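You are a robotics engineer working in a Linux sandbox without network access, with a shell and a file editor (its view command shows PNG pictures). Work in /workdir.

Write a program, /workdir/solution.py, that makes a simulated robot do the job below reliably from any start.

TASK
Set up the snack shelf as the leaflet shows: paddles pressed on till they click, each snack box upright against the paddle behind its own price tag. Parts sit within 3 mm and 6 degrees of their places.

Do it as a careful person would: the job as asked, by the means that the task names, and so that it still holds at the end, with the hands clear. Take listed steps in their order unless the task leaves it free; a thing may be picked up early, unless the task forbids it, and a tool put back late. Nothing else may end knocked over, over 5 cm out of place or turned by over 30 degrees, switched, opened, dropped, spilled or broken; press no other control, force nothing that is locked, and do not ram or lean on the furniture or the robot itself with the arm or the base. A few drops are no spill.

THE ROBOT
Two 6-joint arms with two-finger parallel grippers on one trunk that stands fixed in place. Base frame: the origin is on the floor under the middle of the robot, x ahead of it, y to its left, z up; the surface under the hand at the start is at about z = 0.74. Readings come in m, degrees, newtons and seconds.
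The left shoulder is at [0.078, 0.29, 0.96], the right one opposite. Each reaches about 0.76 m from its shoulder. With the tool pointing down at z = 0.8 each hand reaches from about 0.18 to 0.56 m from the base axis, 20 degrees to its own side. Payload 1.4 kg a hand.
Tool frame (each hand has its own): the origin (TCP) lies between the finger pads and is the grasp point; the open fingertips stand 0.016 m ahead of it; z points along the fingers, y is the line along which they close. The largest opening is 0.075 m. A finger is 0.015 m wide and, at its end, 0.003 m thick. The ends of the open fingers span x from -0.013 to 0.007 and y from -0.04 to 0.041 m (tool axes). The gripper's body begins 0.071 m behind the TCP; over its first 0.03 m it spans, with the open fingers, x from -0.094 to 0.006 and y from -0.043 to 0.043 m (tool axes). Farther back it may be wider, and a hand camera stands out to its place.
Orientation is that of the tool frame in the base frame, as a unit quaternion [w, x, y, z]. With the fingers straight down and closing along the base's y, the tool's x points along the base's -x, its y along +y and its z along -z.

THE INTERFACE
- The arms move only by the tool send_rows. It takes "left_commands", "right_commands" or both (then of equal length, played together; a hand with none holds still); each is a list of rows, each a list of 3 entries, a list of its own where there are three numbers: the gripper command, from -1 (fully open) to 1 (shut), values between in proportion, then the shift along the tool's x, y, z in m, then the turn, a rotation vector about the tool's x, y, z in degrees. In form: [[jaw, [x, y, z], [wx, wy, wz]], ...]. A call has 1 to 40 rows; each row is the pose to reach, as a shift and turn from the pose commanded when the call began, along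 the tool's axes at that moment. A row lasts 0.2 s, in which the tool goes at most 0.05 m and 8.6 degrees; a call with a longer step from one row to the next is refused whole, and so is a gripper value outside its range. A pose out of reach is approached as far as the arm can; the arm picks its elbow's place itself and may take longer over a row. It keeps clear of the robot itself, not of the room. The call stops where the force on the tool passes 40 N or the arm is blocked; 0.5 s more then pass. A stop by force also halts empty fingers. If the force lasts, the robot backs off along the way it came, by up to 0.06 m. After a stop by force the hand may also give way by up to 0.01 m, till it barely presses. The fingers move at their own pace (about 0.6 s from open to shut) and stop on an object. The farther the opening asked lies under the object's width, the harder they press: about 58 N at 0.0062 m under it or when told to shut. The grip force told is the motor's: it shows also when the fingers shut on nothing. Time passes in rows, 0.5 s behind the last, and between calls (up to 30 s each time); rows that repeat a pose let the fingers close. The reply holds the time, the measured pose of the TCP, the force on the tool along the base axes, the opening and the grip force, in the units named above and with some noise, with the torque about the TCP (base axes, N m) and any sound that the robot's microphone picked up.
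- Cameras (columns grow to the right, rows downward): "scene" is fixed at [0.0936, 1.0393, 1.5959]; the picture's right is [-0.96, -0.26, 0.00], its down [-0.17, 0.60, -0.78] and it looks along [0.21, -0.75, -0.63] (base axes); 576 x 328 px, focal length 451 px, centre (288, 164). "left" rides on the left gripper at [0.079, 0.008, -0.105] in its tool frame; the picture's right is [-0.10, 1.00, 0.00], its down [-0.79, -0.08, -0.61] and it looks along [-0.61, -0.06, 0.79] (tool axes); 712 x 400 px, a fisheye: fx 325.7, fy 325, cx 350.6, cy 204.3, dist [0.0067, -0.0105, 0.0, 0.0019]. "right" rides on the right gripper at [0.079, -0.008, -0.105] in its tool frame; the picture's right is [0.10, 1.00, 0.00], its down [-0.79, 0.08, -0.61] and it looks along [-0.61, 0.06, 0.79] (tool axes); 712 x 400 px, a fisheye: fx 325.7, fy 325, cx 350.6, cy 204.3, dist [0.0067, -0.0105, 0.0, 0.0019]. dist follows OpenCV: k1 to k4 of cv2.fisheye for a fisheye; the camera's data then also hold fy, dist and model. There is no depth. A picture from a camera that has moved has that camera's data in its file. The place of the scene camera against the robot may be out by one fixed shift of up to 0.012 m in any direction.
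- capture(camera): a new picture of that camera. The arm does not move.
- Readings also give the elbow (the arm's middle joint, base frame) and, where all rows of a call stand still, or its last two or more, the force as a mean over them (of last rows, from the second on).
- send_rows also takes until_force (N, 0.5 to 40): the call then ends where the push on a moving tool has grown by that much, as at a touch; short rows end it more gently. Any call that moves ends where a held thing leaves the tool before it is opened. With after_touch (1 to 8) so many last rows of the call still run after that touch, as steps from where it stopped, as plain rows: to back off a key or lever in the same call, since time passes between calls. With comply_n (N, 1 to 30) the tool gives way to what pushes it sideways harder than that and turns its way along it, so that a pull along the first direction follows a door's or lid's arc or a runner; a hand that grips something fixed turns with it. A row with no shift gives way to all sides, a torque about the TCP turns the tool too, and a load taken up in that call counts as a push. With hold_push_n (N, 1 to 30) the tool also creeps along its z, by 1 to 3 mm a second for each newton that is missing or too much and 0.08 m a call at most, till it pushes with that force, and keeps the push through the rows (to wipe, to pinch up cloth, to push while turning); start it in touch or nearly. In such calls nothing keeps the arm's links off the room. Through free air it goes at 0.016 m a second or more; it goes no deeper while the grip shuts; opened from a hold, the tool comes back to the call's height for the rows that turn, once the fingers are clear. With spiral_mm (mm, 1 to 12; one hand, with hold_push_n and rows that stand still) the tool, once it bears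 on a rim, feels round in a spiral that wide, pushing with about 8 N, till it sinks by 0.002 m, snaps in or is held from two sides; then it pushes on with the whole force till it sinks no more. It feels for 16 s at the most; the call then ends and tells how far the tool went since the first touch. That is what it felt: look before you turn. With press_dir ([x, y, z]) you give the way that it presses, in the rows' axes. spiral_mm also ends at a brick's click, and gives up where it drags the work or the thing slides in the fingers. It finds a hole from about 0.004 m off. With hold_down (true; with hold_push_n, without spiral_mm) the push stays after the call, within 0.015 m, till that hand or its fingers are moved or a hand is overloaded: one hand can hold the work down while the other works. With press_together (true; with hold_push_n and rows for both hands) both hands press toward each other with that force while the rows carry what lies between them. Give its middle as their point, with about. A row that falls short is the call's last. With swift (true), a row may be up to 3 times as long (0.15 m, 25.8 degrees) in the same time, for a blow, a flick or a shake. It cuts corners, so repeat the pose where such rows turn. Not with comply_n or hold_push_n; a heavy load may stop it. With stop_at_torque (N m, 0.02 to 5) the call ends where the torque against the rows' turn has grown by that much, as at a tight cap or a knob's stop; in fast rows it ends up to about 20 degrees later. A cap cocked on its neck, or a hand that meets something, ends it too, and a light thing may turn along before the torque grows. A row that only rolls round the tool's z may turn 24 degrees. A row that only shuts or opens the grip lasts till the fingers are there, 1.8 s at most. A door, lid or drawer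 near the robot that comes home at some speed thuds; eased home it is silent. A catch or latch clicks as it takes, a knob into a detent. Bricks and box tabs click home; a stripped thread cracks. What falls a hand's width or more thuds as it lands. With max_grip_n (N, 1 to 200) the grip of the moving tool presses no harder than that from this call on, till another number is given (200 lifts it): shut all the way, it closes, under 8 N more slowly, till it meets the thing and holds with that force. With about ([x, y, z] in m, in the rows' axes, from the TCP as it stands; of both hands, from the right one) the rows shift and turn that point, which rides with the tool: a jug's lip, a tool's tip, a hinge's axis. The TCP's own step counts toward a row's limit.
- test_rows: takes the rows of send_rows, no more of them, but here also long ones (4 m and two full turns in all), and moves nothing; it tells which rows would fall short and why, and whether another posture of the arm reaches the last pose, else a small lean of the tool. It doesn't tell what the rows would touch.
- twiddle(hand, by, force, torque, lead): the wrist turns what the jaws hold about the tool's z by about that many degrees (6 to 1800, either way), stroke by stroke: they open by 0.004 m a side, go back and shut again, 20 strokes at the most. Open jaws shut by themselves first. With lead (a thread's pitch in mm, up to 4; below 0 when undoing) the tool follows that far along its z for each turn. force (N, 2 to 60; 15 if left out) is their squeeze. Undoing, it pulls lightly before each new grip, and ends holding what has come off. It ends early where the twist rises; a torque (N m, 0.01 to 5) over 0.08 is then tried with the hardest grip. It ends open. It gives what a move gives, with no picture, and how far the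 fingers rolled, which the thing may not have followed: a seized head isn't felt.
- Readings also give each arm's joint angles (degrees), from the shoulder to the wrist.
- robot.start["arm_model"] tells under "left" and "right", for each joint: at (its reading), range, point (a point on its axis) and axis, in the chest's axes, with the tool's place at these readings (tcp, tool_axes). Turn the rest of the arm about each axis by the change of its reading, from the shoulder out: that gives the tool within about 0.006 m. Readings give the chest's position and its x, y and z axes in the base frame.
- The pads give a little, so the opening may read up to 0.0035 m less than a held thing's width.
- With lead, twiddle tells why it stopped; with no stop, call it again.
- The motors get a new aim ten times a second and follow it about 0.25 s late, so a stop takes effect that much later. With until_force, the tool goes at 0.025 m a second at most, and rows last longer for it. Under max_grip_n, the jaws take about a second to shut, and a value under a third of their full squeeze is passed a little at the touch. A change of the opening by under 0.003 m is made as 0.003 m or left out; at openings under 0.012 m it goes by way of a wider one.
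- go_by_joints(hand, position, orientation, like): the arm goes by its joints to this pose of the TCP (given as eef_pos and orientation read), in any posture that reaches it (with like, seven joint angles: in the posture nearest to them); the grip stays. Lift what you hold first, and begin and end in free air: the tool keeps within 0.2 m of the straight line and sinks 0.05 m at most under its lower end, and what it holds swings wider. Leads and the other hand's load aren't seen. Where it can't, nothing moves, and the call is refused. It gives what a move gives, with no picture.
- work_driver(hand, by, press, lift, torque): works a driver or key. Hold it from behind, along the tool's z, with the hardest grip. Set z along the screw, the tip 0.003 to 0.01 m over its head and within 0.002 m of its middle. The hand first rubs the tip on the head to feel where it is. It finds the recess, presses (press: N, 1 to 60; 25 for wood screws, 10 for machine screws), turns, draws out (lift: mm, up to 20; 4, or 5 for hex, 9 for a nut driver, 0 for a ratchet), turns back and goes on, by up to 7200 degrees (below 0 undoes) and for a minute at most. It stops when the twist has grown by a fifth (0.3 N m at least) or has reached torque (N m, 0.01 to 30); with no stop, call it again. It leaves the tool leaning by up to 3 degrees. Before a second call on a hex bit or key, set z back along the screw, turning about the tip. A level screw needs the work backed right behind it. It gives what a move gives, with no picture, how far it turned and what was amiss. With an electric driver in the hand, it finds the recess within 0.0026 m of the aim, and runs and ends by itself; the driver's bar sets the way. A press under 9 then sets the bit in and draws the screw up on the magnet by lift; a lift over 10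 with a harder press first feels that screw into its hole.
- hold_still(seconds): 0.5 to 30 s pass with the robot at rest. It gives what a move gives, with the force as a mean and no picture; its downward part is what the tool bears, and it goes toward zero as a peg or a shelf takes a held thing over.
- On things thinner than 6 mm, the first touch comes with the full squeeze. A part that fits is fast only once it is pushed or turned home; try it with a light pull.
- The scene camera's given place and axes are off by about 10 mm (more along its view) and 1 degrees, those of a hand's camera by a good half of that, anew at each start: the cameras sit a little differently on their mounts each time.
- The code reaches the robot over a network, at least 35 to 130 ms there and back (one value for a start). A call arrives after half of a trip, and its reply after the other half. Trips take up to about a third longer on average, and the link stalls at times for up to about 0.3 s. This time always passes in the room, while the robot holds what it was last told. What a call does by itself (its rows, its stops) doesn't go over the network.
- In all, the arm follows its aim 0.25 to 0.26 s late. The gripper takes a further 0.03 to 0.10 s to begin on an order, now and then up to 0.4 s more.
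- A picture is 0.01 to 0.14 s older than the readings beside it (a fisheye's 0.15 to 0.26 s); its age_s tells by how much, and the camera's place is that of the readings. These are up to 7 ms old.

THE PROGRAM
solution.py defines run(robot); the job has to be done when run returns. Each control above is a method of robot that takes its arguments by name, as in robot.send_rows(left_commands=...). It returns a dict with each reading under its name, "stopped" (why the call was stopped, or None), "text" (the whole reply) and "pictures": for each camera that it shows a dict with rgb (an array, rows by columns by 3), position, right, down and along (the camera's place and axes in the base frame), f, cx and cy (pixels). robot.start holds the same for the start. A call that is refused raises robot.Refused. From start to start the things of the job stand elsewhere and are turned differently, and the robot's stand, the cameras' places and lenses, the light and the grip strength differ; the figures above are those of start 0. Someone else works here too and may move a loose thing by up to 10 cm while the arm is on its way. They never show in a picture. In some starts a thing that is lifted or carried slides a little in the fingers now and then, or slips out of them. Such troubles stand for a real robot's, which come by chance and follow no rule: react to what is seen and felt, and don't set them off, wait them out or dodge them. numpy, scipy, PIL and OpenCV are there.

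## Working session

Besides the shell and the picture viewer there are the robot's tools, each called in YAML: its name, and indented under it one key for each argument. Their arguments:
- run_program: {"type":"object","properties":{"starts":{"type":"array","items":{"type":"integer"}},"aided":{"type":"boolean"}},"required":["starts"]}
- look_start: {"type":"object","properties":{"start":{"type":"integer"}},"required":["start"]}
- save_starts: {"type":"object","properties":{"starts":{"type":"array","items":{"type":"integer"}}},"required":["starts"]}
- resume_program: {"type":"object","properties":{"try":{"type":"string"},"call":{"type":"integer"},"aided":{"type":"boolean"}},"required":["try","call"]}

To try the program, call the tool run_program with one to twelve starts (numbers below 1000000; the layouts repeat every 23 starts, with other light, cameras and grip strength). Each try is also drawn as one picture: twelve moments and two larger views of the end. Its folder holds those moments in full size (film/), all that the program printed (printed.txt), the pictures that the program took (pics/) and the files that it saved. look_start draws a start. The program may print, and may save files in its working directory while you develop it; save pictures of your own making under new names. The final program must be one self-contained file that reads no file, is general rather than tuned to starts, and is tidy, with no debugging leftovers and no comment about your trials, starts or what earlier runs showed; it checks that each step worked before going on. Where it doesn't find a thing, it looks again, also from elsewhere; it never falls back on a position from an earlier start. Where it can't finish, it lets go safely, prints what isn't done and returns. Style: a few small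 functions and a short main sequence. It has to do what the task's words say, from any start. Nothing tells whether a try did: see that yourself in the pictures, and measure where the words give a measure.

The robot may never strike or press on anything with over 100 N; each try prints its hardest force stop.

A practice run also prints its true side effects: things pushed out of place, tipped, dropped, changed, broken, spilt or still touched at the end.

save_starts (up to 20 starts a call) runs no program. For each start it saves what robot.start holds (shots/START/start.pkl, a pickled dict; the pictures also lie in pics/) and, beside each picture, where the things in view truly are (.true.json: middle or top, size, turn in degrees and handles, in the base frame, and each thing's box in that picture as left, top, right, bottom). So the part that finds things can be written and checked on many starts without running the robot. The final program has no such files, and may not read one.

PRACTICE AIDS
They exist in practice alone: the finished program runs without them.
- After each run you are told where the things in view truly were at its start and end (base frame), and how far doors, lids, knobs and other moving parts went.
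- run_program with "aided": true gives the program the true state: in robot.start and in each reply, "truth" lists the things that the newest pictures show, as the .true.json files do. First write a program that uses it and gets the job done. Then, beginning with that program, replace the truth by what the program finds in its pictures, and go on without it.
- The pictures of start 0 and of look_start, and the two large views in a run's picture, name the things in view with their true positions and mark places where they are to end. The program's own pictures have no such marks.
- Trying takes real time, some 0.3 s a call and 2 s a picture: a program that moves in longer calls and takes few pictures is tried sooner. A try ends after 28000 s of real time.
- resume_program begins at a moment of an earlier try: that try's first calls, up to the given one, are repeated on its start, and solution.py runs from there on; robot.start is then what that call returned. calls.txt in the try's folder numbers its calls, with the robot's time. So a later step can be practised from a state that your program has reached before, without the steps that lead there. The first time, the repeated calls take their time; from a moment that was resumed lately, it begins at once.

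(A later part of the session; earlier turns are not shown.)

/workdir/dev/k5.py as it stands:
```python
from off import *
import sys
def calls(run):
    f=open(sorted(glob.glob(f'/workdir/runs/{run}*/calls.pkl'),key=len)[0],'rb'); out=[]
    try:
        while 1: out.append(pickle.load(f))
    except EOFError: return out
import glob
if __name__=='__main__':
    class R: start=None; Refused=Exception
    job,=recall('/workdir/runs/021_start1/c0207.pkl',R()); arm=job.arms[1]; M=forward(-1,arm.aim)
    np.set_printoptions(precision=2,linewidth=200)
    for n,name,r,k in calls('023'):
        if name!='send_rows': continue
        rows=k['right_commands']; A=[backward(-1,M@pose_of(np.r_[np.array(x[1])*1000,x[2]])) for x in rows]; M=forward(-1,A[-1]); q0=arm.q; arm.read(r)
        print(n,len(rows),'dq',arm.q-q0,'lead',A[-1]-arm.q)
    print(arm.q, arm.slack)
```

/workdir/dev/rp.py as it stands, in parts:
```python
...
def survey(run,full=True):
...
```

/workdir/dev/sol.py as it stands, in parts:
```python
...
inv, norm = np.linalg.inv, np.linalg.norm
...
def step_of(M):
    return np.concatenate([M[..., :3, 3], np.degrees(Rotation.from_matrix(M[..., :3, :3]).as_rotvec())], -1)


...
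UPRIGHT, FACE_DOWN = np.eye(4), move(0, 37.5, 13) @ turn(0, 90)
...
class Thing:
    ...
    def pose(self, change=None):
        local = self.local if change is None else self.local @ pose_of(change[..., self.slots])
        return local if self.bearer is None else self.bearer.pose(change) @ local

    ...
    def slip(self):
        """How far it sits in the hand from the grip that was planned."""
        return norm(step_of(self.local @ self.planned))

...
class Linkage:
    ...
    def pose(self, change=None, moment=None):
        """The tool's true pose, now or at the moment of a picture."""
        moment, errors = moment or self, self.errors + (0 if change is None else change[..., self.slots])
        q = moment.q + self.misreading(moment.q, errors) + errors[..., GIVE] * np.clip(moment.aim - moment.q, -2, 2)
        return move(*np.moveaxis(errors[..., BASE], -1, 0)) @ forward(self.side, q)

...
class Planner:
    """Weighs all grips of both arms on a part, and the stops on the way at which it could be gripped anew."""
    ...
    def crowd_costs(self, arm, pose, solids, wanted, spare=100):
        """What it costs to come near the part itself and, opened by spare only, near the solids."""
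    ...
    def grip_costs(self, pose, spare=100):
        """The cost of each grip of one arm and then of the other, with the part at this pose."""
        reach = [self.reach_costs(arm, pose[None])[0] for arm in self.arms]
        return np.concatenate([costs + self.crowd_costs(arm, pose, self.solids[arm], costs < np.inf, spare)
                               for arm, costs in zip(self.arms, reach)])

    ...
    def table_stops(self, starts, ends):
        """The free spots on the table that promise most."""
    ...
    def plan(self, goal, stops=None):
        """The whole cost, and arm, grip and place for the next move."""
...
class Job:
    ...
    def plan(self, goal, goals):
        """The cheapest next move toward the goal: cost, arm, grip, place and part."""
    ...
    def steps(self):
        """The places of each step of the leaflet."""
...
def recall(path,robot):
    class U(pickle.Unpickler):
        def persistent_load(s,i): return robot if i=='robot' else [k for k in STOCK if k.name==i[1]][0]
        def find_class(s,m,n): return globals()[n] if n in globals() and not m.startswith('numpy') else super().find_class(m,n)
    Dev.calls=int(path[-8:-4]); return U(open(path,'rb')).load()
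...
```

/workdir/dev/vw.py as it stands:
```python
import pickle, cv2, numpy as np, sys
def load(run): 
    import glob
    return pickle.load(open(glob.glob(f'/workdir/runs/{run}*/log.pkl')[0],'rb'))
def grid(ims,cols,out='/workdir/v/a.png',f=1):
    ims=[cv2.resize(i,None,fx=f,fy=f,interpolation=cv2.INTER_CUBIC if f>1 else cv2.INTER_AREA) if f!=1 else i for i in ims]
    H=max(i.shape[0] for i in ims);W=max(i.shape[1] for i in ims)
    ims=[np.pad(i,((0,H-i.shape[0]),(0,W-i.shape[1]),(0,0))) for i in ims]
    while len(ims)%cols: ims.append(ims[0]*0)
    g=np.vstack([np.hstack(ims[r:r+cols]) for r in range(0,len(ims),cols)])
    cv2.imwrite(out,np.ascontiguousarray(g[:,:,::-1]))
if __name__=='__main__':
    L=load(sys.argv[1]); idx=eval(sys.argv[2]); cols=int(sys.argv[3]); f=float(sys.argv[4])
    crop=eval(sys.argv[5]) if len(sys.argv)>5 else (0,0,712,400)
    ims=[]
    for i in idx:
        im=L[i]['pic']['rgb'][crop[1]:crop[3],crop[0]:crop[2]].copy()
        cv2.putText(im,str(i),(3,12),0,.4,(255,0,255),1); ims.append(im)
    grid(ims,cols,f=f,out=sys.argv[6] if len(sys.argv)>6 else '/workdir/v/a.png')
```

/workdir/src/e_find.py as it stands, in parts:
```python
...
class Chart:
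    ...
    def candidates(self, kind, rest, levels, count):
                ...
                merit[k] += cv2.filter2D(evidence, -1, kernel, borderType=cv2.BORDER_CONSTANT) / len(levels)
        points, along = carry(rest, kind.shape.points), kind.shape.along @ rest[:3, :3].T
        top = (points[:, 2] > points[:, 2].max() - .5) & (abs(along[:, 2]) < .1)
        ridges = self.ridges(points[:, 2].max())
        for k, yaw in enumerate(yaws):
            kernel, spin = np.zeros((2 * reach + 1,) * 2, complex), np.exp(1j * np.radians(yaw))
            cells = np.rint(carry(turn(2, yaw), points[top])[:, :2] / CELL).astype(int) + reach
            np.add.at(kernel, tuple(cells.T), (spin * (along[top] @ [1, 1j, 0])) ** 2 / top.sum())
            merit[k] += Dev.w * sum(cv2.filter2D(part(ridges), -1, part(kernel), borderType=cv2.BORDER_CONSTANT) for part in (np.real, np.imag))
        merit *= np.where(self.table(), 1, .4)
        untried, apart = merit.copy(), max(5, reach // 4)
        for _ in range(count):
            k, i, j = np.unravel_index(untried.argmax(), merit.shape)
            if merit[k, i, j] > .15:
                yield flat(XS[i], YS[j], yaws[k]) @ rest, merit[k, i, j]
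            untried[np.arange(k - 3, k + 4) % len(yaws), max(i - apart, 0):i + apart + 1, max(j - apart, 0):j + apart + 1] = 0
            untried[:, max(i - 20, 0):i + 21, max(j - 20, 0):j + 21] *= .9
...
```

```bash
cd /workdir && cat src/h_job.py
```

```text
# ---------------------------------------------------------------- handling the parts

STOCK = {SHELF: 1, LEAFLET: 1, **dict.fromkeys(BOXES, 1), TRACK: 3, BLOCK: 1, **dict.fromkeys(TAGS, 1), DIVIDER: 2, RACK: 1, PADDLE: 3}
# Tool poses from which the left hand looks over its half of the table: x, y, z, heading, lean. The right mirrors them.
PARKED = (230, 450, 235, 0, 0)
VIEWS = [(265, 470, 220, 0, 0), (265, 260, 220, 0, 0), (290, 50, 220, -10, 0), (400, 20, 225, -10, 10), (490, 70, 240, -15, 22),
         (420, 240, 220, -50, 8), (390, 270, 220, 10, 6), (510, 280, 240, 0, 20), (490, 480, 240, 10, 20), (390, 500, 220, 10, 6)]
RUB = [(1.5, -2), (-2.5, -1), (3, 0), (-3, 1), (1, 2)]
SLIP = np.array([1, .03, 1, .05, 1.5, .05])  # how a thing can shift between the finger pads


def view_pose(arm, view):
    x, y, z, heading, lean = view
    return tool_at((x, y * arm.side, z), heading * arm.side, lean)


def onto_tongue(way):
    """A paddle's way onto its tongue: it is drawn over the tongue's top till its socket drops on."""
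    return move(z=46), move(0, -2.5 * way, 22.5), [[
        (move(0, -2.5 * way, 16.5), (0, 0, 0)), (move(0, 3 * way, 16.5), (0, .6 * way, -1.6)), (move(z=2), (0, 0, -1))]]


def along_wall():
    """A divider's way into its guides: nose down, into the back guide first, and down along the back wall."""
    def at(y, height, push=(0, 0, 0), dip=3):
        return move(0, 84 + y, height) @ turn(0, dip) @ move(0, -84), push

    return at(-13, 80)[0], at(-3, 46)[0], [[at(-1, 37), at(0, 34, (0, .2, -1.2))], [at(1.5, 28, (0, .8, 0)), at(1.5, 22, (0, .8, -1.2))],
                                           [at(1.5, 10, (0, .7, -1)), at(1, 0, (0, .3, -1.5), 0)]]


def corner_first(side, face):
    """A tag's way into its slot: tipped so that one corner enters, over to the slot's wall and to its end, and down."""
    def at(x, y, height, push=(0, 0, 0), tilt=5, lean=6):
        return (move(x * side, y * face, height) @ turn(1, tilt * side) @ turn(0, -lean * face) @ move(-25 * side, -2 * face),
                np.multiply(push, (side, face, 1)))

    return at(21, -1, 40)[0], at(21, 0, 18)[0], [[
        at(21, 0, 11), at(21, 1, 10, (0, .2, -.6)), at(21, 3, 8, (0, 1.1, -.7)), at(26, 2.5, 7.5, (1.7, .4, -.7)),
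        at(26, 2.5, 3, (1.2, .3, -1), 3, 2), at(25.6, 2.3, 0, (.3, .1, -1.4), 1, 0)]]


def against_paddle():
    """A box's way: down in front of its paddle, back till its foot presses against it, and onto the track."""
    def at(y, height, push=(0, 0, 0)):
        return move(0, 18 + y, height) @ turn(0, 1.5) @ move(0, -18), push

    return at(-22, 72)[0], at(-9, 11)[0], [[at(-3, 7), at(2, 5, (0, .9, 0)), at(2, 1, (0, .9, -1.3))]]


class Job:
    def __init__(self, robot):
        self.world = World()
        self.arms = [Arm(robot, self.world, name) for name in SIDE]
        self.stock = {kind: [Thing(self.world, kind) for _ in range(count)] for kind, count in STOCK.items()}
        self.shelf, self.failures, self.baffled, self.random = self.stock[SHELF][0], [], 0, np.random.default_rng(0)

    # -------------------------------------------- looking

    def park(self, but=None):
        for arm in self.arms:
            if arm is not but and norm(step_of(inv(view_pose(arm, PARKED)) @ arm.pose())) > 40:
                arm.travel(view_pose(arm, PARKED))

    def look_from(self, arm, views):
        self.park(arm)
        pictures = []
        for view in views:
            tool = arm.poses_at(arm.joints_along(view_pose(arm, view)))
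            if Obstacles(solids_round(arm, arm.held)).clearance(tool[None], arm.balls())[0] > 5:
                arm.travel(tool)
                pictures.append(arm.look())
        return pictures

    def survey(self):
        """Calibrates the arms and cameras on the shelf, and finds all things."""
        world, sets = self.world, []
        for arm in self.arms:
            arm.resume()
        for arm in self.arms:
            sets.append(self.look_from(arm, VIEWS))
            calibrate_camera(world, sets[-1])
        for _ in range(3):
            pictures = sets[0] + sets[1]
            for picture in pictures:
                picture.forget()
            if any(find(world, [self.shelf], some, 2) for some in sets):
                break
            sets = [self.look_from(arm, self.other_views()) for arm in self.arms]
        else:
            return
        left = Chart(pictures).best_pictures(self.shelf)
        for least in .85, .75, .6:
            left = [picture for picture in left if picture.arm.drift(30) or not world.measure(picture, self.shelf, least, 4).good]
        if not self.take_stock(pictures):
            self.look_again()

    def other_views(self):
        return VIEWS + self.random.uniform(-1, 1, (len(VIEWS), 5)) * [25, 50, 10, 20, 6] + [10, 0, -10, 0, 6]

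    def take_stock(self, pictures):
        """Looks for what is missing; tells whether all is found."""
        for effort in 1, 3:
            for things in self.stock.values():
                missing = [thing for thing in things if not thing.known]
                if missing:
                    find(self.world, missing, pictures, effort)
        show_stock(self, pictures)
        return all(thing.known for things in self.stock.values() for thing in things if thing.kind not in HOLDERS)

    def look_again(self, near=None):
        """Looks from other places, first round the point near, and drops and finds anew what has moved."""
        log('LOOK AGAIN', near)
        for reach in [330] * (near is not None) + [np.inf]:
            views, pictures = self.other_views(), []
            for arm in self.arms:
                some = [view for view in views if near is None or norm([view[0] + 60 - near[0], view[1] * arm.side - near[1]]) < reach]
                pictures += self.look_from(arm, some) if some else []
            chart = Chart(pictures)
            for thing in self.world.things:
                if thing.bearer is None:
                    thing.loosen(ON_TABLE)
                    thing.known = confirm(self.world, thing, chart, 2, 1) > .45
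            if self.take_stock(pictures):
                return
        for thing in itertools.chain(*self.stock.values()):
            if not thing.known and thing.bearer in self.world.things:
                thing.known = confirm(self.world, thing, chart, 2, 1) > .4

    def spot(self, picture, thing):
        """Measures a thing that may have shifted a little; tells whether the picture agrees with it."""
        world, held = self.world, thing.bearer in self.arms
        free = SLIP if held else ON_TABLE
        thing.loosen(free * (.05 if thing.bearer in world.things else .3))
        fit = world.fit(picture, thing)
        for enough, wider in (.85, 4), (.65, 10):
            if fit.share() < enough and not thing.latched:
                state = world.state()
                thing.loosen(free * wider + (.1 if held else .5))
                wide = world.fit(picture, thing, 3)
                gain = wide.support * wide.amount - fit.support * fit.amount
                if wide.share() > max(fit.share(), .65) and gain > 4 + .06 * fit.amount + wide.surprise ** 2:
                    log('WIDE', thing.kind.name, fit.share(), wide.share(), gain, wide.surprise, step_of(inv(fit.pose) @ wide.pose))
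                    fit = wide
                else:
                    world.restore(state)
        if fit.share() > .55 and fit.amount and fit.surprise < 6:
            world.learn(picture, thing, fit)
        note(picture, thing, fit)
        return fit.share() > .5

    def watch(self, arm, *targets):
        """Takes a picture and refines the estimates by it; the first target has to be in its place. Returns those that are."""
        arm.check_grip()
        picture, tool = arm.look(True), arm.pose()[:3, 3]
        others = [thing for thing in self.world.things if thing not in (*targets, arm.held) and thing.kind not in (LEAFLET, *HOLDERS)]
        for thing in sorted(others, key=lambda thing: norm(thing.pose()[:3, 3] - tool) - 150 * (thing is self.shelf))[:2]:
            note(picture, thing, self.world.measure(picture, thing, .75, 1))  # KEEP
        found = [thing for thing in dict.fromkeys([*targets, arm.held]) if thing and self.spot(picture, thing)]
        compare(arm, targets)
        if targets and targets[0] not in found:
            raise Missing(targets[0])
        return found

    def inspect(self, goals):
        """Looks at the whole shelf from two sides, and measures the parts in these places against it."""
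        parts = [part for goal in goals for part in self.stock[goal.kind] if goal.holds(part)]
        middle, found = self.shelf.pose()[:3, 3], []
        arm = min(self.arms, key=lambda arm: norm(arm.pose()[:3, 3] - middle))
        self.park(arm)
        for part in parts:
            part.loosen(ON_TABLE * .1 + (part.kind in BOXES) * (ON_TABLE * .6 + ACROSS * .6))
        for aside in 60, -60:
            x, y, _ = middle + [0, aside * arm.side, 0]
            out = np.array([x - 60, y - 300 * arm.side])
            arm.travel(tool_at((x, y, 235), np.degrees(np.arctan2(out[1], out[0])) / 2, 35 * ramp(norm(out), 330, 650)))
            found += self.watch(arm, self.shelf, *parts)
            log('INSPECT', *[step_of(inv(goal.pose()) @ part.pose())[:3] * np.r_[np.diag(part.local)[:2].round(), 1] for goal, part in zip(goals, parts)])
        for part in parts:
            if part not in found:
                raise Missing(part)

    # -------------------------------------------- handling

    def take(self, arm, part, grip):
        """Grips the part and lifts it; tells whether it is in the hand."""
        kind = part.kind

        def tool(height):
            return move(z=height) @ part.pose() @ kind.grips[grip]

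        depth = carry(part.pose(), part.shape.corners)[..., 2].max() - tool(0)[2, 3] + 16
        self.park(arm)
        arm.opening, arm.squeeze, expected = kind.openings[grip], 200, part.pose()
        arm.travel(tool(depth + 35))
        self.watch(arm, part)
        for _ in range(4):
            if norm((part.pose() - expected)[:3, 3]) > 25:
                raise Missing(part)
            if not arm.settle(tool(depth + 5), tool(0)):
                return False
            self.watch(arm, part)
            off = step_of(inv(tool(depth + 5)) @ arm.pose())
            log('hover miss', off)
            if abs(off[1]) < 1.5 and norm(off) < 4:
                break
        arm.slide([tool(0)], 8)
        off = step_of(inv(arm.pose()) @ tool(0))
        if norm(off) < 9:
            arm.set_fingers(0, kind.force)
        log('grip', off, arm.gap, arm.reply[arm.name + '_gripper_force'])
        if not -4.5 < arm.gap - kind.widths[grip] < 2.5:
            arm.set_fingers(kind.openings[grip])
            arm.lift(depth + 35)
            return False
        arm.held, arm.grasp, arm.clicked, part.planned = part, arm.gap, False, kind.grips[grip]
        part.put(arm, pose_of(off * [1, 0, 1, 0, 1, 0]) @ inv(kind.grips[grip]), SLIP * 1.5 + .45)
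        arm.lift(25, 5)
        self.watch(arm)
        return True

    def take_aim(self, arm, place, shift, onward, within):
        """Brings the held part to this shift of its place, unless it is there already; tells whether it is near."""
        for _ in range(3):
            if norm(place.miss(arm.held, shift)[:2]) > within:
                if not arm.settle(arm.bringing(place.pose(shift)), arm.bringing(place.pose(onward))):
                    return False
                log('above', step_of(inv(place.pose(shift)) @ arm.held.pose()))
        return norm(place.miss(arm.held, shift)[:2]) < within + 4

    def sink(self, arm, place, leg, leeway):
        """Takes the held part along a leg of its way, rubbing it to and fro if it sticks; tells whether it got down."""
        end = leg[-1][0]
        for rubs in 0, 1:
            if not arm.guide([place.pose(shift) for shift, _ in leg], [place.frame()[:3, :3] @ push for _, push in leg]):
                return False
            height = place.miss(arm.held, end)[2]
            log('sunk', rubs, step_of(inv(place.frame()) @ arm.held.pose() @ inv(place.turn)), height)
            if height < leeway:
                return True
            leg = [(move(x, y, height) @ end, (.5 * np.sign(x), 0, -1.3)) for x, y in RUB] + leg[-1:]
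        return False

    def lower(self, arm, place):
        """Brings the held part down into its place; tells whether it got there."""
        part, targets = arm.held, [] if place.bearer is None else [self.shelf, place.bearer]
        rooms = [arm.room_at(arm.bringing(place.pose(low))) for _, low, _ in place.ways]
        ways = [place.ways[i] for i in np.argsort(rooms)[::-1] if rooms[i] >= min(max(rooms), 5)]
        if part.slip() > 6:
            part.planned = inv(part.local)
        self.park(arm)
        offset = np.zeros(6)
        for high, low, legs in (ways * 4)[:4]:
            low, legs = pose_of(offset) @ low, [[(pose_of(offset) @ shift, push) for shift, push in leg] for leg in legs]
            arm.travel(arm.bringing(place.pose(high)))
            self.watch(arm, *targets)
            if part.slip() > 10 or not self.take_aim(arm, place, high, low, 5):
                return False
            arm.settle(arm.bringing(place.pose(low)), arm.bringing(place.pose(legs[0][0][0])))
            self.watch(arm, *targets)
            down = (part.slip() < 10 and self.take_aim(arm, place, low, legs[0][0][0], 6 if place.bearer is None else 1.6)
                    and all(self.sink(arm, place, leg, place.leeway[2] if leg is legs[-1] else 2.5) for leg in legs))
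            self.watch(arm, *targets)
            log('  seen', place.offset(part), place.miss(part))
            if down and (place.miss(part)[:2] < place.leeway[:2]).all():
                catch = part.kind is PADDLE and place.bearer is not None
                part.latched = catch and (arm.clicked or any(arm.press(force) for force in (14, 19, 24, 29, 34)))
                if part.latched or not catch:
                    return True
            if place.free.any():
                offset = offset - .55 * place.free * place.offset(part).clip(-5, 5)
            else:
                offset = self.random.uniform(-1, 1, 6) * [1.2, 1.2, 0, 0, 0, .5]
            arm.lift(max(high[2, 3] - place.offset(part)[2], 3), 8)
            if part.slip() > 10:
                return False
        return False

    def let_go(self, arm, place):
        part, arm.held = arm.held, None
        part.put(place.bearer, place.local @ pose_of(place.offset(part) * place.free) @ place.turn, place.free * 1.2 + .35)
        arm.relax()
        arm.set_fingers(min(75, arm.gap + 12))
        arm.lift(carry(part.pose(), part.shape.corners)[..., 2].max() - arm.pose()[2, 3] + 35, 8)
        self.watch(arm, part)
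        log('released', place.offset(part))

    # -------------------------------------------- the steps

    def empty(self, goals):
        return [goal for goal in goals if not any(goal.holds(part) for part in self.stock[goal.kind])]

    def plan(self, goal, goals):
        """The cheapest next move toward the goal: cost, arm, grip, place and part."""
        spare = [part for part in self.stock[goal.kind] if part.located() and not any(other.holds(part) for other in goals)]
        spare = [part for part in spare if part.bearer in self.arms] or spare
        slots = [other for other in goals if other is not goal
                 and all(norm((part.pose() - other.pose())[:3, 3]) > 10 for part in self.world.things)]
        stops = slots if goal.kind in (DIVIDER, *TAGS) else None
        plans = [(*Planner(self.arms, part, self.failures).plan(goal, stops), part) for part in spare]
        return min(plans, key=lambda plan: plan[0], default=[np.inf])

    def advance(self, goal, goals):
        """Makes one move toward the goal."""
        cost, *plan = self.plan(goal, goals)
        if cost == np.inf:
            log('NO PLAN', goal.kind.name)
            self.baffled += 1
            return self.look_again()
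        arm, grip, place, part = plan
        log('PLAN', part.kind.name, round(cost, 1), arm.name, arm.held is None and part.kind.widths[grip], 'to', place.pose()[:3, 3])
        if not arm.held:
            if not self.take(arm, part, grip):
                self.failures.append((arm, part, part.kind.grips[grip]))
        elif self.lower(arm, place):
            self.let_go(arm, place)
        else:
            self.failures.append((arm, part, inv(part.local)))

    def fill(self, goals):
        """Does one step of the leaflet, the hardest place first, and checks it; returns the places that are still empty."""
        goal = None
        for _ in range(9 * len(goals)):
            checkpoint(self)
            try:
                empty = self.empty(goals)
                if empty:
                    if goal not in empty:
                        held = [arm.held.kind for arm in self.arms if arm.held]  # DEV
                        empty = [goal for goal in empty if goal.kind in held] or empty  # DEV
                        goal = max(empty, key=lambda goal: np.nan_to_num(self.plan(goal, goals)[0], posinf=0))
                    self.advance(goal, goals)
                if not self.empty(goals):
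                    self.inspect(goals)
            except Missing as missing:
                thing = missing.args[0]
                log('MISSING', thing.kind.name)
                near, thing.known = thing.pose()[:2, 3], False
                self.look_again(near)
            if not self.empty(goals) or self.baffled > 2:
                break
        return self.empty(goals)

    def steps(self):
        """The places of each step of the leaflet."""
        tipped = [corner_first(side, face) for side in (-1, 1) for face in (-1, 1)]
        return [[Place(TRACK, self.shelf, move(x, 5, 12.5), [straight_down(8, 4, -15)]) for x in LANES],
                [Place(PADDLE, track, move(0, 61.3, 13.5), [onto_tongue(-1), onto_tongue(1)]) for track in self.stock[TRACK]],
                [Place(DIVIDER, self.shelf, move(x, 5, 12.5), [along_wall()], FAST, (5, 7, 8)) for x in GUIDES],
                [Place(kind, self.shelf, move(x, -87, 18), tipped) for kind, x in zip(TAGS, LANES)],
                [Place(kind, self.shelf, move(x, 35.3, 26), [against_paddle()], ACROSS, (1.7, 8, 4.5)) for kind, x in zip(BOXES, LANES)]]
```

```bash
cd /workdir && cat dev/rp.py && cat dev/x6.py x6.py 2>/dev/null; cat dev/build.py; cat sm; ls runs | tail -30
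```

```text
"""replay the survey of a run offline: rp.py RUN [RUN...]"""
from off import *
import sys,glob,json,os,re
from k5 import calls
class Replay:
    Refused=Exception
    def __init__(s,run):
        s.d=d=glob.glob(f'/workdir/runs/{run}')[0]; s.calls=calls(run+'/.'[:0]) if 0 else []
        f=open(d+'/calls.pkl','rb')
        try:
            while 1: s.calls.append(pickle.load(f))
        except EOFError: pass
        s.n=int(d.split('start')[1]); s.start=pickle.load(open(d+'/start.pkl' if os.path.exists(d+'/start.pkl') else f'/workdir/shots/{s.n}/start.pkl','rb'))
        s.pics=sorted((p for p in glob.glob(d+'/pics/*.png') if '/000_' not in p),key=lambda p:int(os.path.basename(p).split('_')[0])); s.i=s.k=0
    def capture(s,camera):
        while s.calls[s.i][1]!='capture': s.i+=1
        s.i+=1; p=s.pics[s.k]; s.k+=1; assert camera in os.path.basename(p)
        return {'pictures':{camera:{**s.start['pictures'][camera],'rgb':cv2.imread(p)[:,:,::-1].copy()}}}
    def send_rows(s,**k):
        if s.calls[s.i][1]=='capture': return {**s.calls[s.i-1][2],'text':''}
        s.i+=1
        if 'hand' not in k:
            while s.calls[s.i][1]=='send_rows' and list(k)[0] in s.calls[s.i][3]: s.i+=1
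        return {**s.calls[s.i-1][2],'text':''}
    go_by_joints=send_rows
def layout(n):
    import p1
    return [({'block':'tag block','tag':c+' tag','box':c+' box'}.get(k,k),M) for k,c,M in p1.layout(n%23)]
def survey(run,full=True):
    if run.isdigit():
        r=type('R',(),dict(n=int(run),start=pickle.load(open(f'/workdir/shots/{run}/start.pkl','rb')))); job=Job(r); L=sv.pics(r.n)
        def look_from(a,views):
            P=[]
            for l in L:
                if l[1]==a.name and l[2]=='survey': a.q,a.aim,a.gap=l[3:6]; P.append(Picture(a,l[6]))
            return P
        job.look_from=look_from
        for a in job.arms: a.resume=int
    else: r=Replay(run); job=Job(r)
    keep={}
    job.look_again=int; ts=job.take_stock
    def take_stock(p): keep['p']=p; return ts(p) if full else True
    job.take_stock=take_stock; job.survey(); [vars(job).pop(k,0) for k in ("take_stock","look_from")]; return r,job,keep['p']
if __name__=='__main__':
    for run in sys.argv[1:]:
        t0=time.process_time(); r,job,P=survey(run); tr=layout(r.n); out=[]
        G=np.eye(4) if not job.shelf.known else job.shelf.pose()@inv([M for k,M in tr if k=='shelf'][0])
        for k,ts in job.stock.items():
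            for t in ts:
                if not t.known: out.append('MISS:'+k.name); continue
                c=[G@M@T for kk,M in tr if kk==k.name for T in k.turns]
                e=step_of(inv(np.array(c))@t.pose()) if c else np.zeros((1,6)); e=e[norm(e,axis=1).argmin()]
                out.append(f'{k.name[:2]}{t.note[1]*100:.0f}'+(f'!({norm(e[:3]):.0f},{norm(e[3:]):.0f})' if norm(e)>9 else ''))
        print(run,*out,f'{time.process_time()-t0:.0f}s',flush=True)
def run(robot):
    job=Job(Count(robot))
    try:
        job.survey()
        for goals in job.steps():
            empty=job.fill(goals); log('STEP DONE',len(empty),time.process_time())
            if empty: break
        job.park()
    except Cut: pass
import glob,sys,os
src=''.join(open(f).read() for f in sorted(glob.glob('/workdir/src/[a-z]_*.py')))+open('/workdir/dev/tail.py').read()
if not os.path.exists('/workdir/dev/sol.py') or open('/workdir/dev/sol.py').read()!=src: open('/workdir/dev/sol.py','w').write(src)
if __name__=='__main__': open('/workdir/solution.py','w').write("import sys; sys.path.insert(0,'/workdir/dev')\nimport sol\nfrom sol import *\n"+open(sys.argv[1]).read())
#!/usr/bin/env python3
"""compact story of runs: sm RUNGLOB"""
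import sys,glob,re
for d in sorted(sum([glob.glob(f'/workdir/runs/{a}' if '_' in a else f'/workdir/runs/{a}_*') for a in sys.argv[1:]],[])):
    out=[]; n=0
    for l in open(d+'/log.txt'):
        m=re.match(r'\[(\d+)\] +(.*)',l)
        if not m: continue
        n,t=int(m[1]),m[2]
        if t.startswith('PLAN'):
            p=re.match(r'PLAN (.*?) ([\d.]+) (left|right) (\S+) to (.*)',t); w=p[1].split()
            nm=w[0][:2] if len(w)==1 else w[0][0]+w[1][0].upper()
            out.append(f'{n}>' if p[4]=='False' else f'| {n}:{nm}{p[3][0].upper()}{p[4]}'+(f'({float(p[2]):.0f})' if float(p[2])>12 else ''))
        elif t.startswith('seen'): out[-1]+='s'
        elif t.startswith('hover'): out[-1]+='h'
        elif t.startswith('MISSING'): out.append(f'!!{n}:'+t)
        elif t.startswith('LOOK'): out.append(f'LOOK{n}')
        elif t.startswith('STOCK') and 'MISSING' in t: out.append('-'+t[6:-8])
        elif t.startswith('STEP'): out.append('\n   ' if t.split()[2]=='0' else f'UNDONE{t.split()[2]}')
        elif t.startswith('CUT'): out.append('CUT')
        elif t.startswith('text'):
            if 'snap' in t or 'click' in t: out[-1:]=[''.join(out[-1:])+'*']
            elif 'out of reach' in t: out.append(f'<{n} reach>')
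            else: out.append(f'<{n} {t[5:70]}>')
        elif t.startswith('EVENT'): out.append(f'<{n} {t[6:]}>')
    print(d.split('/')[-1],' '.join(out),f'end{n}')
015_start1
016_start1
017_start1
018_start1
019_start1
020_start1
021_start0
021_start1
022_start1
023_start1
024_start1
025_start1
026_start0
027_start1
028_start13
028_start2
028_start5
029_start1
029_start11
029_start3
029_start7
030_start0
030_start1
030_start13
030_start6
031_start11
031_start13
031_start3
031_start7
031_start9
```

```bash
cd /workdir && sed -i 's/merit\[k\] += Dev.w \* sum/merit[k] += .4 * sum/' src/e_find.py && dev/py build.py x6.py && (time (dev/py rp.py 031_start11 031_start9 031_start3 031_start7 028_start2 > /tmp/r1.txt 2>&1 & dev/py rp.py 028_start5 029_start11 030_start0 030_start6 031_start13 > /tmp/r2.txt 2>&1; wait)); cat /tmp/r1.txt /tmp/r2.txt
```

```text
031_start11 sh76 le69 ye87 re87 gr84 tr95 tr94 tr89 ta79 ye81 re79 gr85 di69 di68 ra77 pa79 pa75 pa78 46s
031_start9 sh93 le86 ye92 re87 gr87 tr96 tr96 tr96 ta79 ye82 re85 gr85 di88 di88 ra80 pa88 pa87 pa80 48s
031_start3 sh93 le70 ye84 re80 gr73 tr96 tr95 tr95 ta89 ye82 re83 gr82 di85 di71 ra73 pa83 pa86 pa72 38s
031_start7 sh91 le87 ye88 re84 gr87 tr96 tr95 tr94 ta83 ye84 re87 gr85 di85 di76 ra83 pa86 pa89 pa79 33s
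028_start2 sh91 le83 ye85 re84 gr78 tr94 tr94 tr96 ta77 ye79 re82 gr81 di90 di75 ra85 pa84 pa80 pa79 35s
028_start5 sh69 le93 ye87 re86 gr83 tr92 tr93 tr94 ta91 ye84 re81 gr83 di92 di86 ra80 pa83 pa84 pa81 38s
029_start11 sh87 le71 ye87 re86 gr85 tr96 tr94 tr88 ta80 ye80 re81 gr84 di68 di66 ra76 pa79 pa75 pa81 71s
030_start0 sh90 le86 ye88 re75 gr84 tr95 tr89 tr93 ta88 ye83 re82 gr80 di91 di86 ra76 pa87 pa87 pa86 34s
030_start6 sh90 le87 ye89 re85 gr81 tr96 tr96 tr92 ta83 ye66 re84 gr83 di85 di76 ra80 pa90 pa78 pa70 34s
031_start13 sh91 le87 ye88 re93 gr82 tr96 tr95 tr92 ta69 ye82 re76 gr73 di86 di88 ra76 pa89 pa88 pa81 37s
real	3m35.793s
user	6m53.358s
sys	0m1.214s
```

```bash
cd /workdir && ./sm 031_start9 | tail -3 | cut -c1-900; ls runs/031_start9 | grep '^c0' | tail -8; grep -n "NO PLAN" runs/031_start9/log.txt | head -3; cat rs; cat dev/g1.py | head -40
```

```text
    | 314:diR3hh 324>s | 339:diR3h 347>s 
    | 363:gTR4h 371>s | 381:rTR50h 389>s | 401:yTR50h 409>ss 
    | 433:gBR36hh 443> 445> <451 miss [-0.8 -0.3 -0.9 -2.8  1.5 -0.7]>s LOOK454 LOOK494 LOOK534 UNDONE3 end573
c0401.pkl
c0409.pkl
c0433.pkl
c0443.pkl
c0445.pkl
c0454.pkl
c0494.pkl
c0534.pkl
1325:[454] NO PLAN green box
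1369:[494] NO PLAN green box
1413:[534] NO PLAN green box
#!/bin/bash
# rs RUN CALL FIRST LAST MORE : solution.py resumes from a checkpoint
cd /workdir; printf "PATH='/workdir/runs/$1/c%04d.pkl'; FIRST,LAST,MORE=$3,$4,$5\n" $2 | cat - dev/x7.py > dev/x8.py; dev/py build.py x8.py
from off import *
import sys,p1
class R:
    def __init__(s,n): s.start=pickle.load(open(f'/workdir/shots/{n}/start.pkl','rb'))
def setup(n):
    job=Job(R(n))
    for k,c,M in p1.layout(n):
        k={'block':'tag block','tag':c+' tag','box':c+' box'}.get(k,k); t=[t for t in job.stock[KINDS[k]] if not t.known][0]; t.local=M; t.known=True
    return job
if __name__=='__main__':
  for n in eval(sys.argv[1]):
    job=setup(n); t0=time.time(); out=[]
    for goals in job.steps():
        for _ in goals:
            empty=[g for g in goals if job.empty([g])]
            plans=[job.plan(g,goals) for g in empty]; i=np.argmax([np.nan_to_num(p[0],posinf=0) for p in plans]); goal=empty[i]; o=''; c=plans[i][0]
            for leg in range(4):
                cc,*pl=job.plan(goal,goals) if leg else plans[i]
                if cc==np.inf: break
                a,j,pl,t=pl; tl=np.degrees(np.arccos(-(pl.pose()@t.kind.grips[j])[2,2])); o+=a.name[0].upper()+f'{t.kind.widths[j]}'+(f'/{tl:.0f}' if tl>45 else ''); t.bearer=pl.bearer; t.local=pl.local@pl.turn; t.latched=True
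                if not job.empty([goal]): break
            out.append(f'{o}:{c:.0f}')
    print(n,*out,f'{time.time()-t0:.0f}s',flush=True)
```

```bash
cd /workdir && cat > /tmp/t.py <<'E'
from off import *
job,=recall('/workdir/runs/031_start9/c0445.pkl',None)
for c in '0445','0454':
    job,=recall(f'/workdir/runs/031_start9/c{c}.pkl',None)
    a=[a for a in job.arms if a.held][0]; p=a.held
    print(c,step_of(inv(p.local)),step_of(p.planned),p.slip())
    P=Planner(job.arms,p,job.failures)
    w=np.zeros(len(P.grips),bool); w[-1]=1
    print('self',P.crowd_costs(a,UPRIGHT,[],w)[-1], 'pose',step_of(p.pose()))
E
dev/py /tmp/t.py; ./lg 031_start9 443 455 "moved|xx" | cut -c1-150 | head -60
```

```text
0445 [   3.6   -0.    91.7 -167.7   -0.4   64. ] [   2.3   -0.    94.9 -173.9    0.    46.6] 12.284882526502122
self 0.0 pose [ 557.8  -82.7   67.8  -16.2   -0.6 -171.5]
0454 [   1.5   -0.   105.9 -139.4    0.3  113.7] [   3.6   -0.    91.7 -167.7   -0.4   64. ] 39.34725055241229
self 0.0 pose [ 542.8  -93.3   45.   -38.7   -2.9 -171.1]
[443] fit shelf 0.00 n0 s0.0
[443] fit yellow tag 0.00 n0 s0.0
[443] fit green box 0.94 n102 s0.7
[443] true green box [-7 -6 0 -1 0] slip 1.0
[443] CHECKPOINT
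[443] PLAN green box 3.0 right False to [573.1 -75.5 25.5]
[445] fit paddle 0.93 n47 s1.0
[445] fit track 0.89 n95 s0.5
[445] fit shelf 0.97 n99 s0.8
[445] WIDE green box 0.35 0.94 56.37 2.6 [ 17.9 -0.2 3.7 -0.5 -11.7 0.2]
[445] fit green box 0.94 n91 s2.6
[445] true green box [ 2 -13 2 -1 0] slip 12.3
[445] CHECKPOINT
[445] PLAN green box 17.7 right False to [573.1 -75.6 25.5]
[447] fit paddle 0.81 n63 s0.7
[447] fit track 0.00 n0 s0.0
[447] fit shelf 0.96 n82 s0.6
[447] WIDE green box 0.57 0.93 20.79 2.18 [13.6 0.6 5. 0.3 -7.6 0. ]
[447] fit green box 0.92 n76 s2.2
[447] true green box [ 3 -13 -1 -2 4] slip 9.3
[448] above [-9.7 7.3 9. 0.1 1.9 -1.1]
[449] above [-8.1 4.3 8.2 -0.1 1.8 -0.8]
[450] above [-6.8 4.7 6.8 -0. 1.3 -0.8]
[451] EVENT miss [-0.8 -0.3 -0.9 -2.8 1.5 -0.7]
[452] fit paddle 0.57 n59 s1.1
[452] fit track 0.00 n0 s0.0
[452] fit shelf 0.92 n86 s0.8
[452] WIDE green box 0.39 0.85 26.0 2.18 [ 50.8 0.6 -6. 0.2 -28.7 0.2]
[452] fit green box 0.84 n62 s2.2
[452] true green box [ 12 -11 20 -2 2] slip 39.2
[453] fit paddle 0.63 n47 s0.8
[453] fit track 0.00 n0 s0.0
[453] fit shelf 1.00 n78 s0.2
[453] fit green box 0.89 n62 s0.5
[453] true green box [ 12 -11 20 -2 1] slip 39.3
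[453] seen [-27.9 -15.4 17.5 0. 24.5 -1.2] [31.2 16.1 31.2]
[454] CHECKPOINT
[454] NO PLAN green box
[454] LOOK AGAIN None
```

```bash
cd /workdir && for r in 031_start13 031_start3 031_start7 030_start1 030_start6 ; do grep "STEP DONE" runs/$r/log.txt | tail -1; tail -1 runs/$r/calls.txt | cut -c1-100; ls runs/$r/pics | wc -l; done; ls -la --time-style=full-iso runs/031_start3 | head -20; free -m; nproc; df -h /workdir | tail -1; du -sh runs
```

```text
[759] STEP DONE 0 123.13
760 1281.2 s send_rows
582
[520] STEP DONE 0 95.64
521 949.2 s send_rows
392
[565] STEP DONE 0 139.89
566 1069.2 s send_rows
426
[440] STEP DONE 0 82.55
441 827.2 s send_rows
328
[541] STEP DONE 0 101.83
542 993.2 s send_rows
400
total 60756
drwxr-xr-x  4 agent agent   12288 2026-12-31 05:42:29.370172110 +0000 .
drwxr-xr-x 62 agent agent    4096 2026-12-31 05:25:27.462129008 +0000 ..
-rw-r--r--  1 agent agent 1053115 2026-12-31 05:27:11.516943213 +0000 c0044.pkl
-rw-r--r--  1 agent agent 1052284 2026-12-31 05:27:48.807191765 +0000 c0053.pkl
-rw-r--r--  1 agent agent 1053286 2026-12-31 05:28:06.026135696 +0000 c0065.pkl
-rw-r--r--  1 agent agent 1052446 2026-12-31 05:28:26.963250007 +0000 c0075.pkl
-rw-r--r--  1 agent agent 1053448 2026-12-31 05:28:42.930967238 +0000 c0085.pkl
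-rw-r--r--  1 agent agent 1053013 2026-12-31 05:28:57.916278316 +0000 c0096.pkl
-rw-r--r--  1 agent agent 1053316 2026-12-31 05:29:18.121887988 +0000 c0108.pkl
-rw-r--r--  1 agent agent 1053061 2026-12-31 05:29:53.322140221 +0000 c0136.pkl
-rw-r--r--  1 agent agent 1051968 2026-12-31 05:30:07.380066860 +0000 c0145.pkl
-rw-r--r--  1 agent agent 1052880 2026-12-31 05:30:23.381905236 +0000 c0155.pkl
-rw-r--r--  1 agent agent 1052727 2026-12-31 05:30:34.164036428 +0000 c0164.pkl
-rw-r--r--  1 agent agent 1053021 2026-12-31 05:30:59.785013083 +0000 c0180.pkl
-rw-r--r--  1 agent agent 1053185 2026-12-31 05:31:24.834776120 +0000 c0192.pkl
-rw-r--r--  1 agent agent 1053048 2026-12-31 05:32:00.108869490 +0000 c0206.pkl
-rw-r--r--  1 agent agent 1053352 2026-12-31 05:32:11.841090082 +0000 c0216.pkl
-rw-r--r--  1 agent agent 1053354 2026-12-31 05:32:46.318124712 +0000 c0231.pkl
-rw-r--r--  1 agent agent 1053656 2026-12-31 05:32:55.549432124 +0000 c0239.pkl
               total        used        free      shared  buff/cache   available
Mem:            3984         345        3469          13         406        3639
Swap:              0           0           0
2
/dev/vda        252G  6.2G   76G   8% /
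3.8G	runs
```

```bash
cd /workdir && for r in runs/03[01]_*; do echo $r $(stat -c %y $r/start.pkl 2>/dev/null| cut -c12-19) $(ls -tr $r/o0*.jpg | head -1 | xargs stat -c %y | cut -c12-19) $(stat -c %y $r/log.txt | cut -c12-19) $(stat -c %y $r/calls.txt | cut -c12-19) $(wc -l < $r/calls.txt); done
```

```text
runs/030_start0 03:48:30 03:50:54 04:13:18 00:00:00 627
runs/030_start1 03:48:30 03:50:49 04:05:21 00:00:00 441
runs/030_start13 03:48:30 03:50:54 04:38:30 00:00:00 887
runs/030_start6 03:48:30 03:50:45 04:09:19 00:00:00 542
runs/031_start11 05:25:17 05:27:58 05:35:45 00:00:00 345
runs/031_start13 05:25:17 05:27:48 05:48:25 00:00:00 760
runs/031_start3 05:25:16 05:27:42 05:42:06 00:00:00 521
runs/031_start7 05:25:15 05:27:51 05:44:21 00:00:00 566
runs/031_start9 05:25:28 05:27:57 05:45:20 00:00:00 573
```

```bash
cd /workdir && cat > /tmp/t.py <<'E'
from rp import *
import resource
print(resource.getrusage(0).ru_maxrss/1e3)
r,job,P=survey('031_start3')
print(resource.getrusage(0).ru_maxrss/1e3, sum(m.nbytes for p in P for m in p.maps.values())/1e6, {k:(m.dtype,m.shape) for k,m in P[4].maps.items()})
g=job.steps()[0]; 
for x in g: job.plan(x,g)
print(resource.getrusage(0).ru_maxrss/1e3)
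g=job.steps()[4]; 
P=Planner(job.arms,job.stock[PADDLE][0],[]); P.table_stops(P.grip_costs(P.part.pose()),P.grip_costs(P.part.pose()))
print(resource.getrusage(0).ru_maxrss/1e3)
E
dev/py /tmp/t.py
```

```text
90.316
471.62 291.6352 {'smooth': (dtype('float32'), (400, 712, 3)), 'colours': (dtype('uint8'), (400, 712, 12)), 'sharp': (dtype('float32'), (400, 712, 2)), ('edges', 3): (dtype('float16'), (400, 712, 2)), ('edges', np.int64(8)): (dtype('float16'), (400, 712, 2)), ('edges', np.int64(4)): (dtype('float16'), (400, 712, 2)), ('edges', np.int64(2)): (dtype('float16'), (400, 712, 2)), ('edges', np.int64(1)): (dtype('float16'), (400, 712, 2))}
755.032
755.032
```

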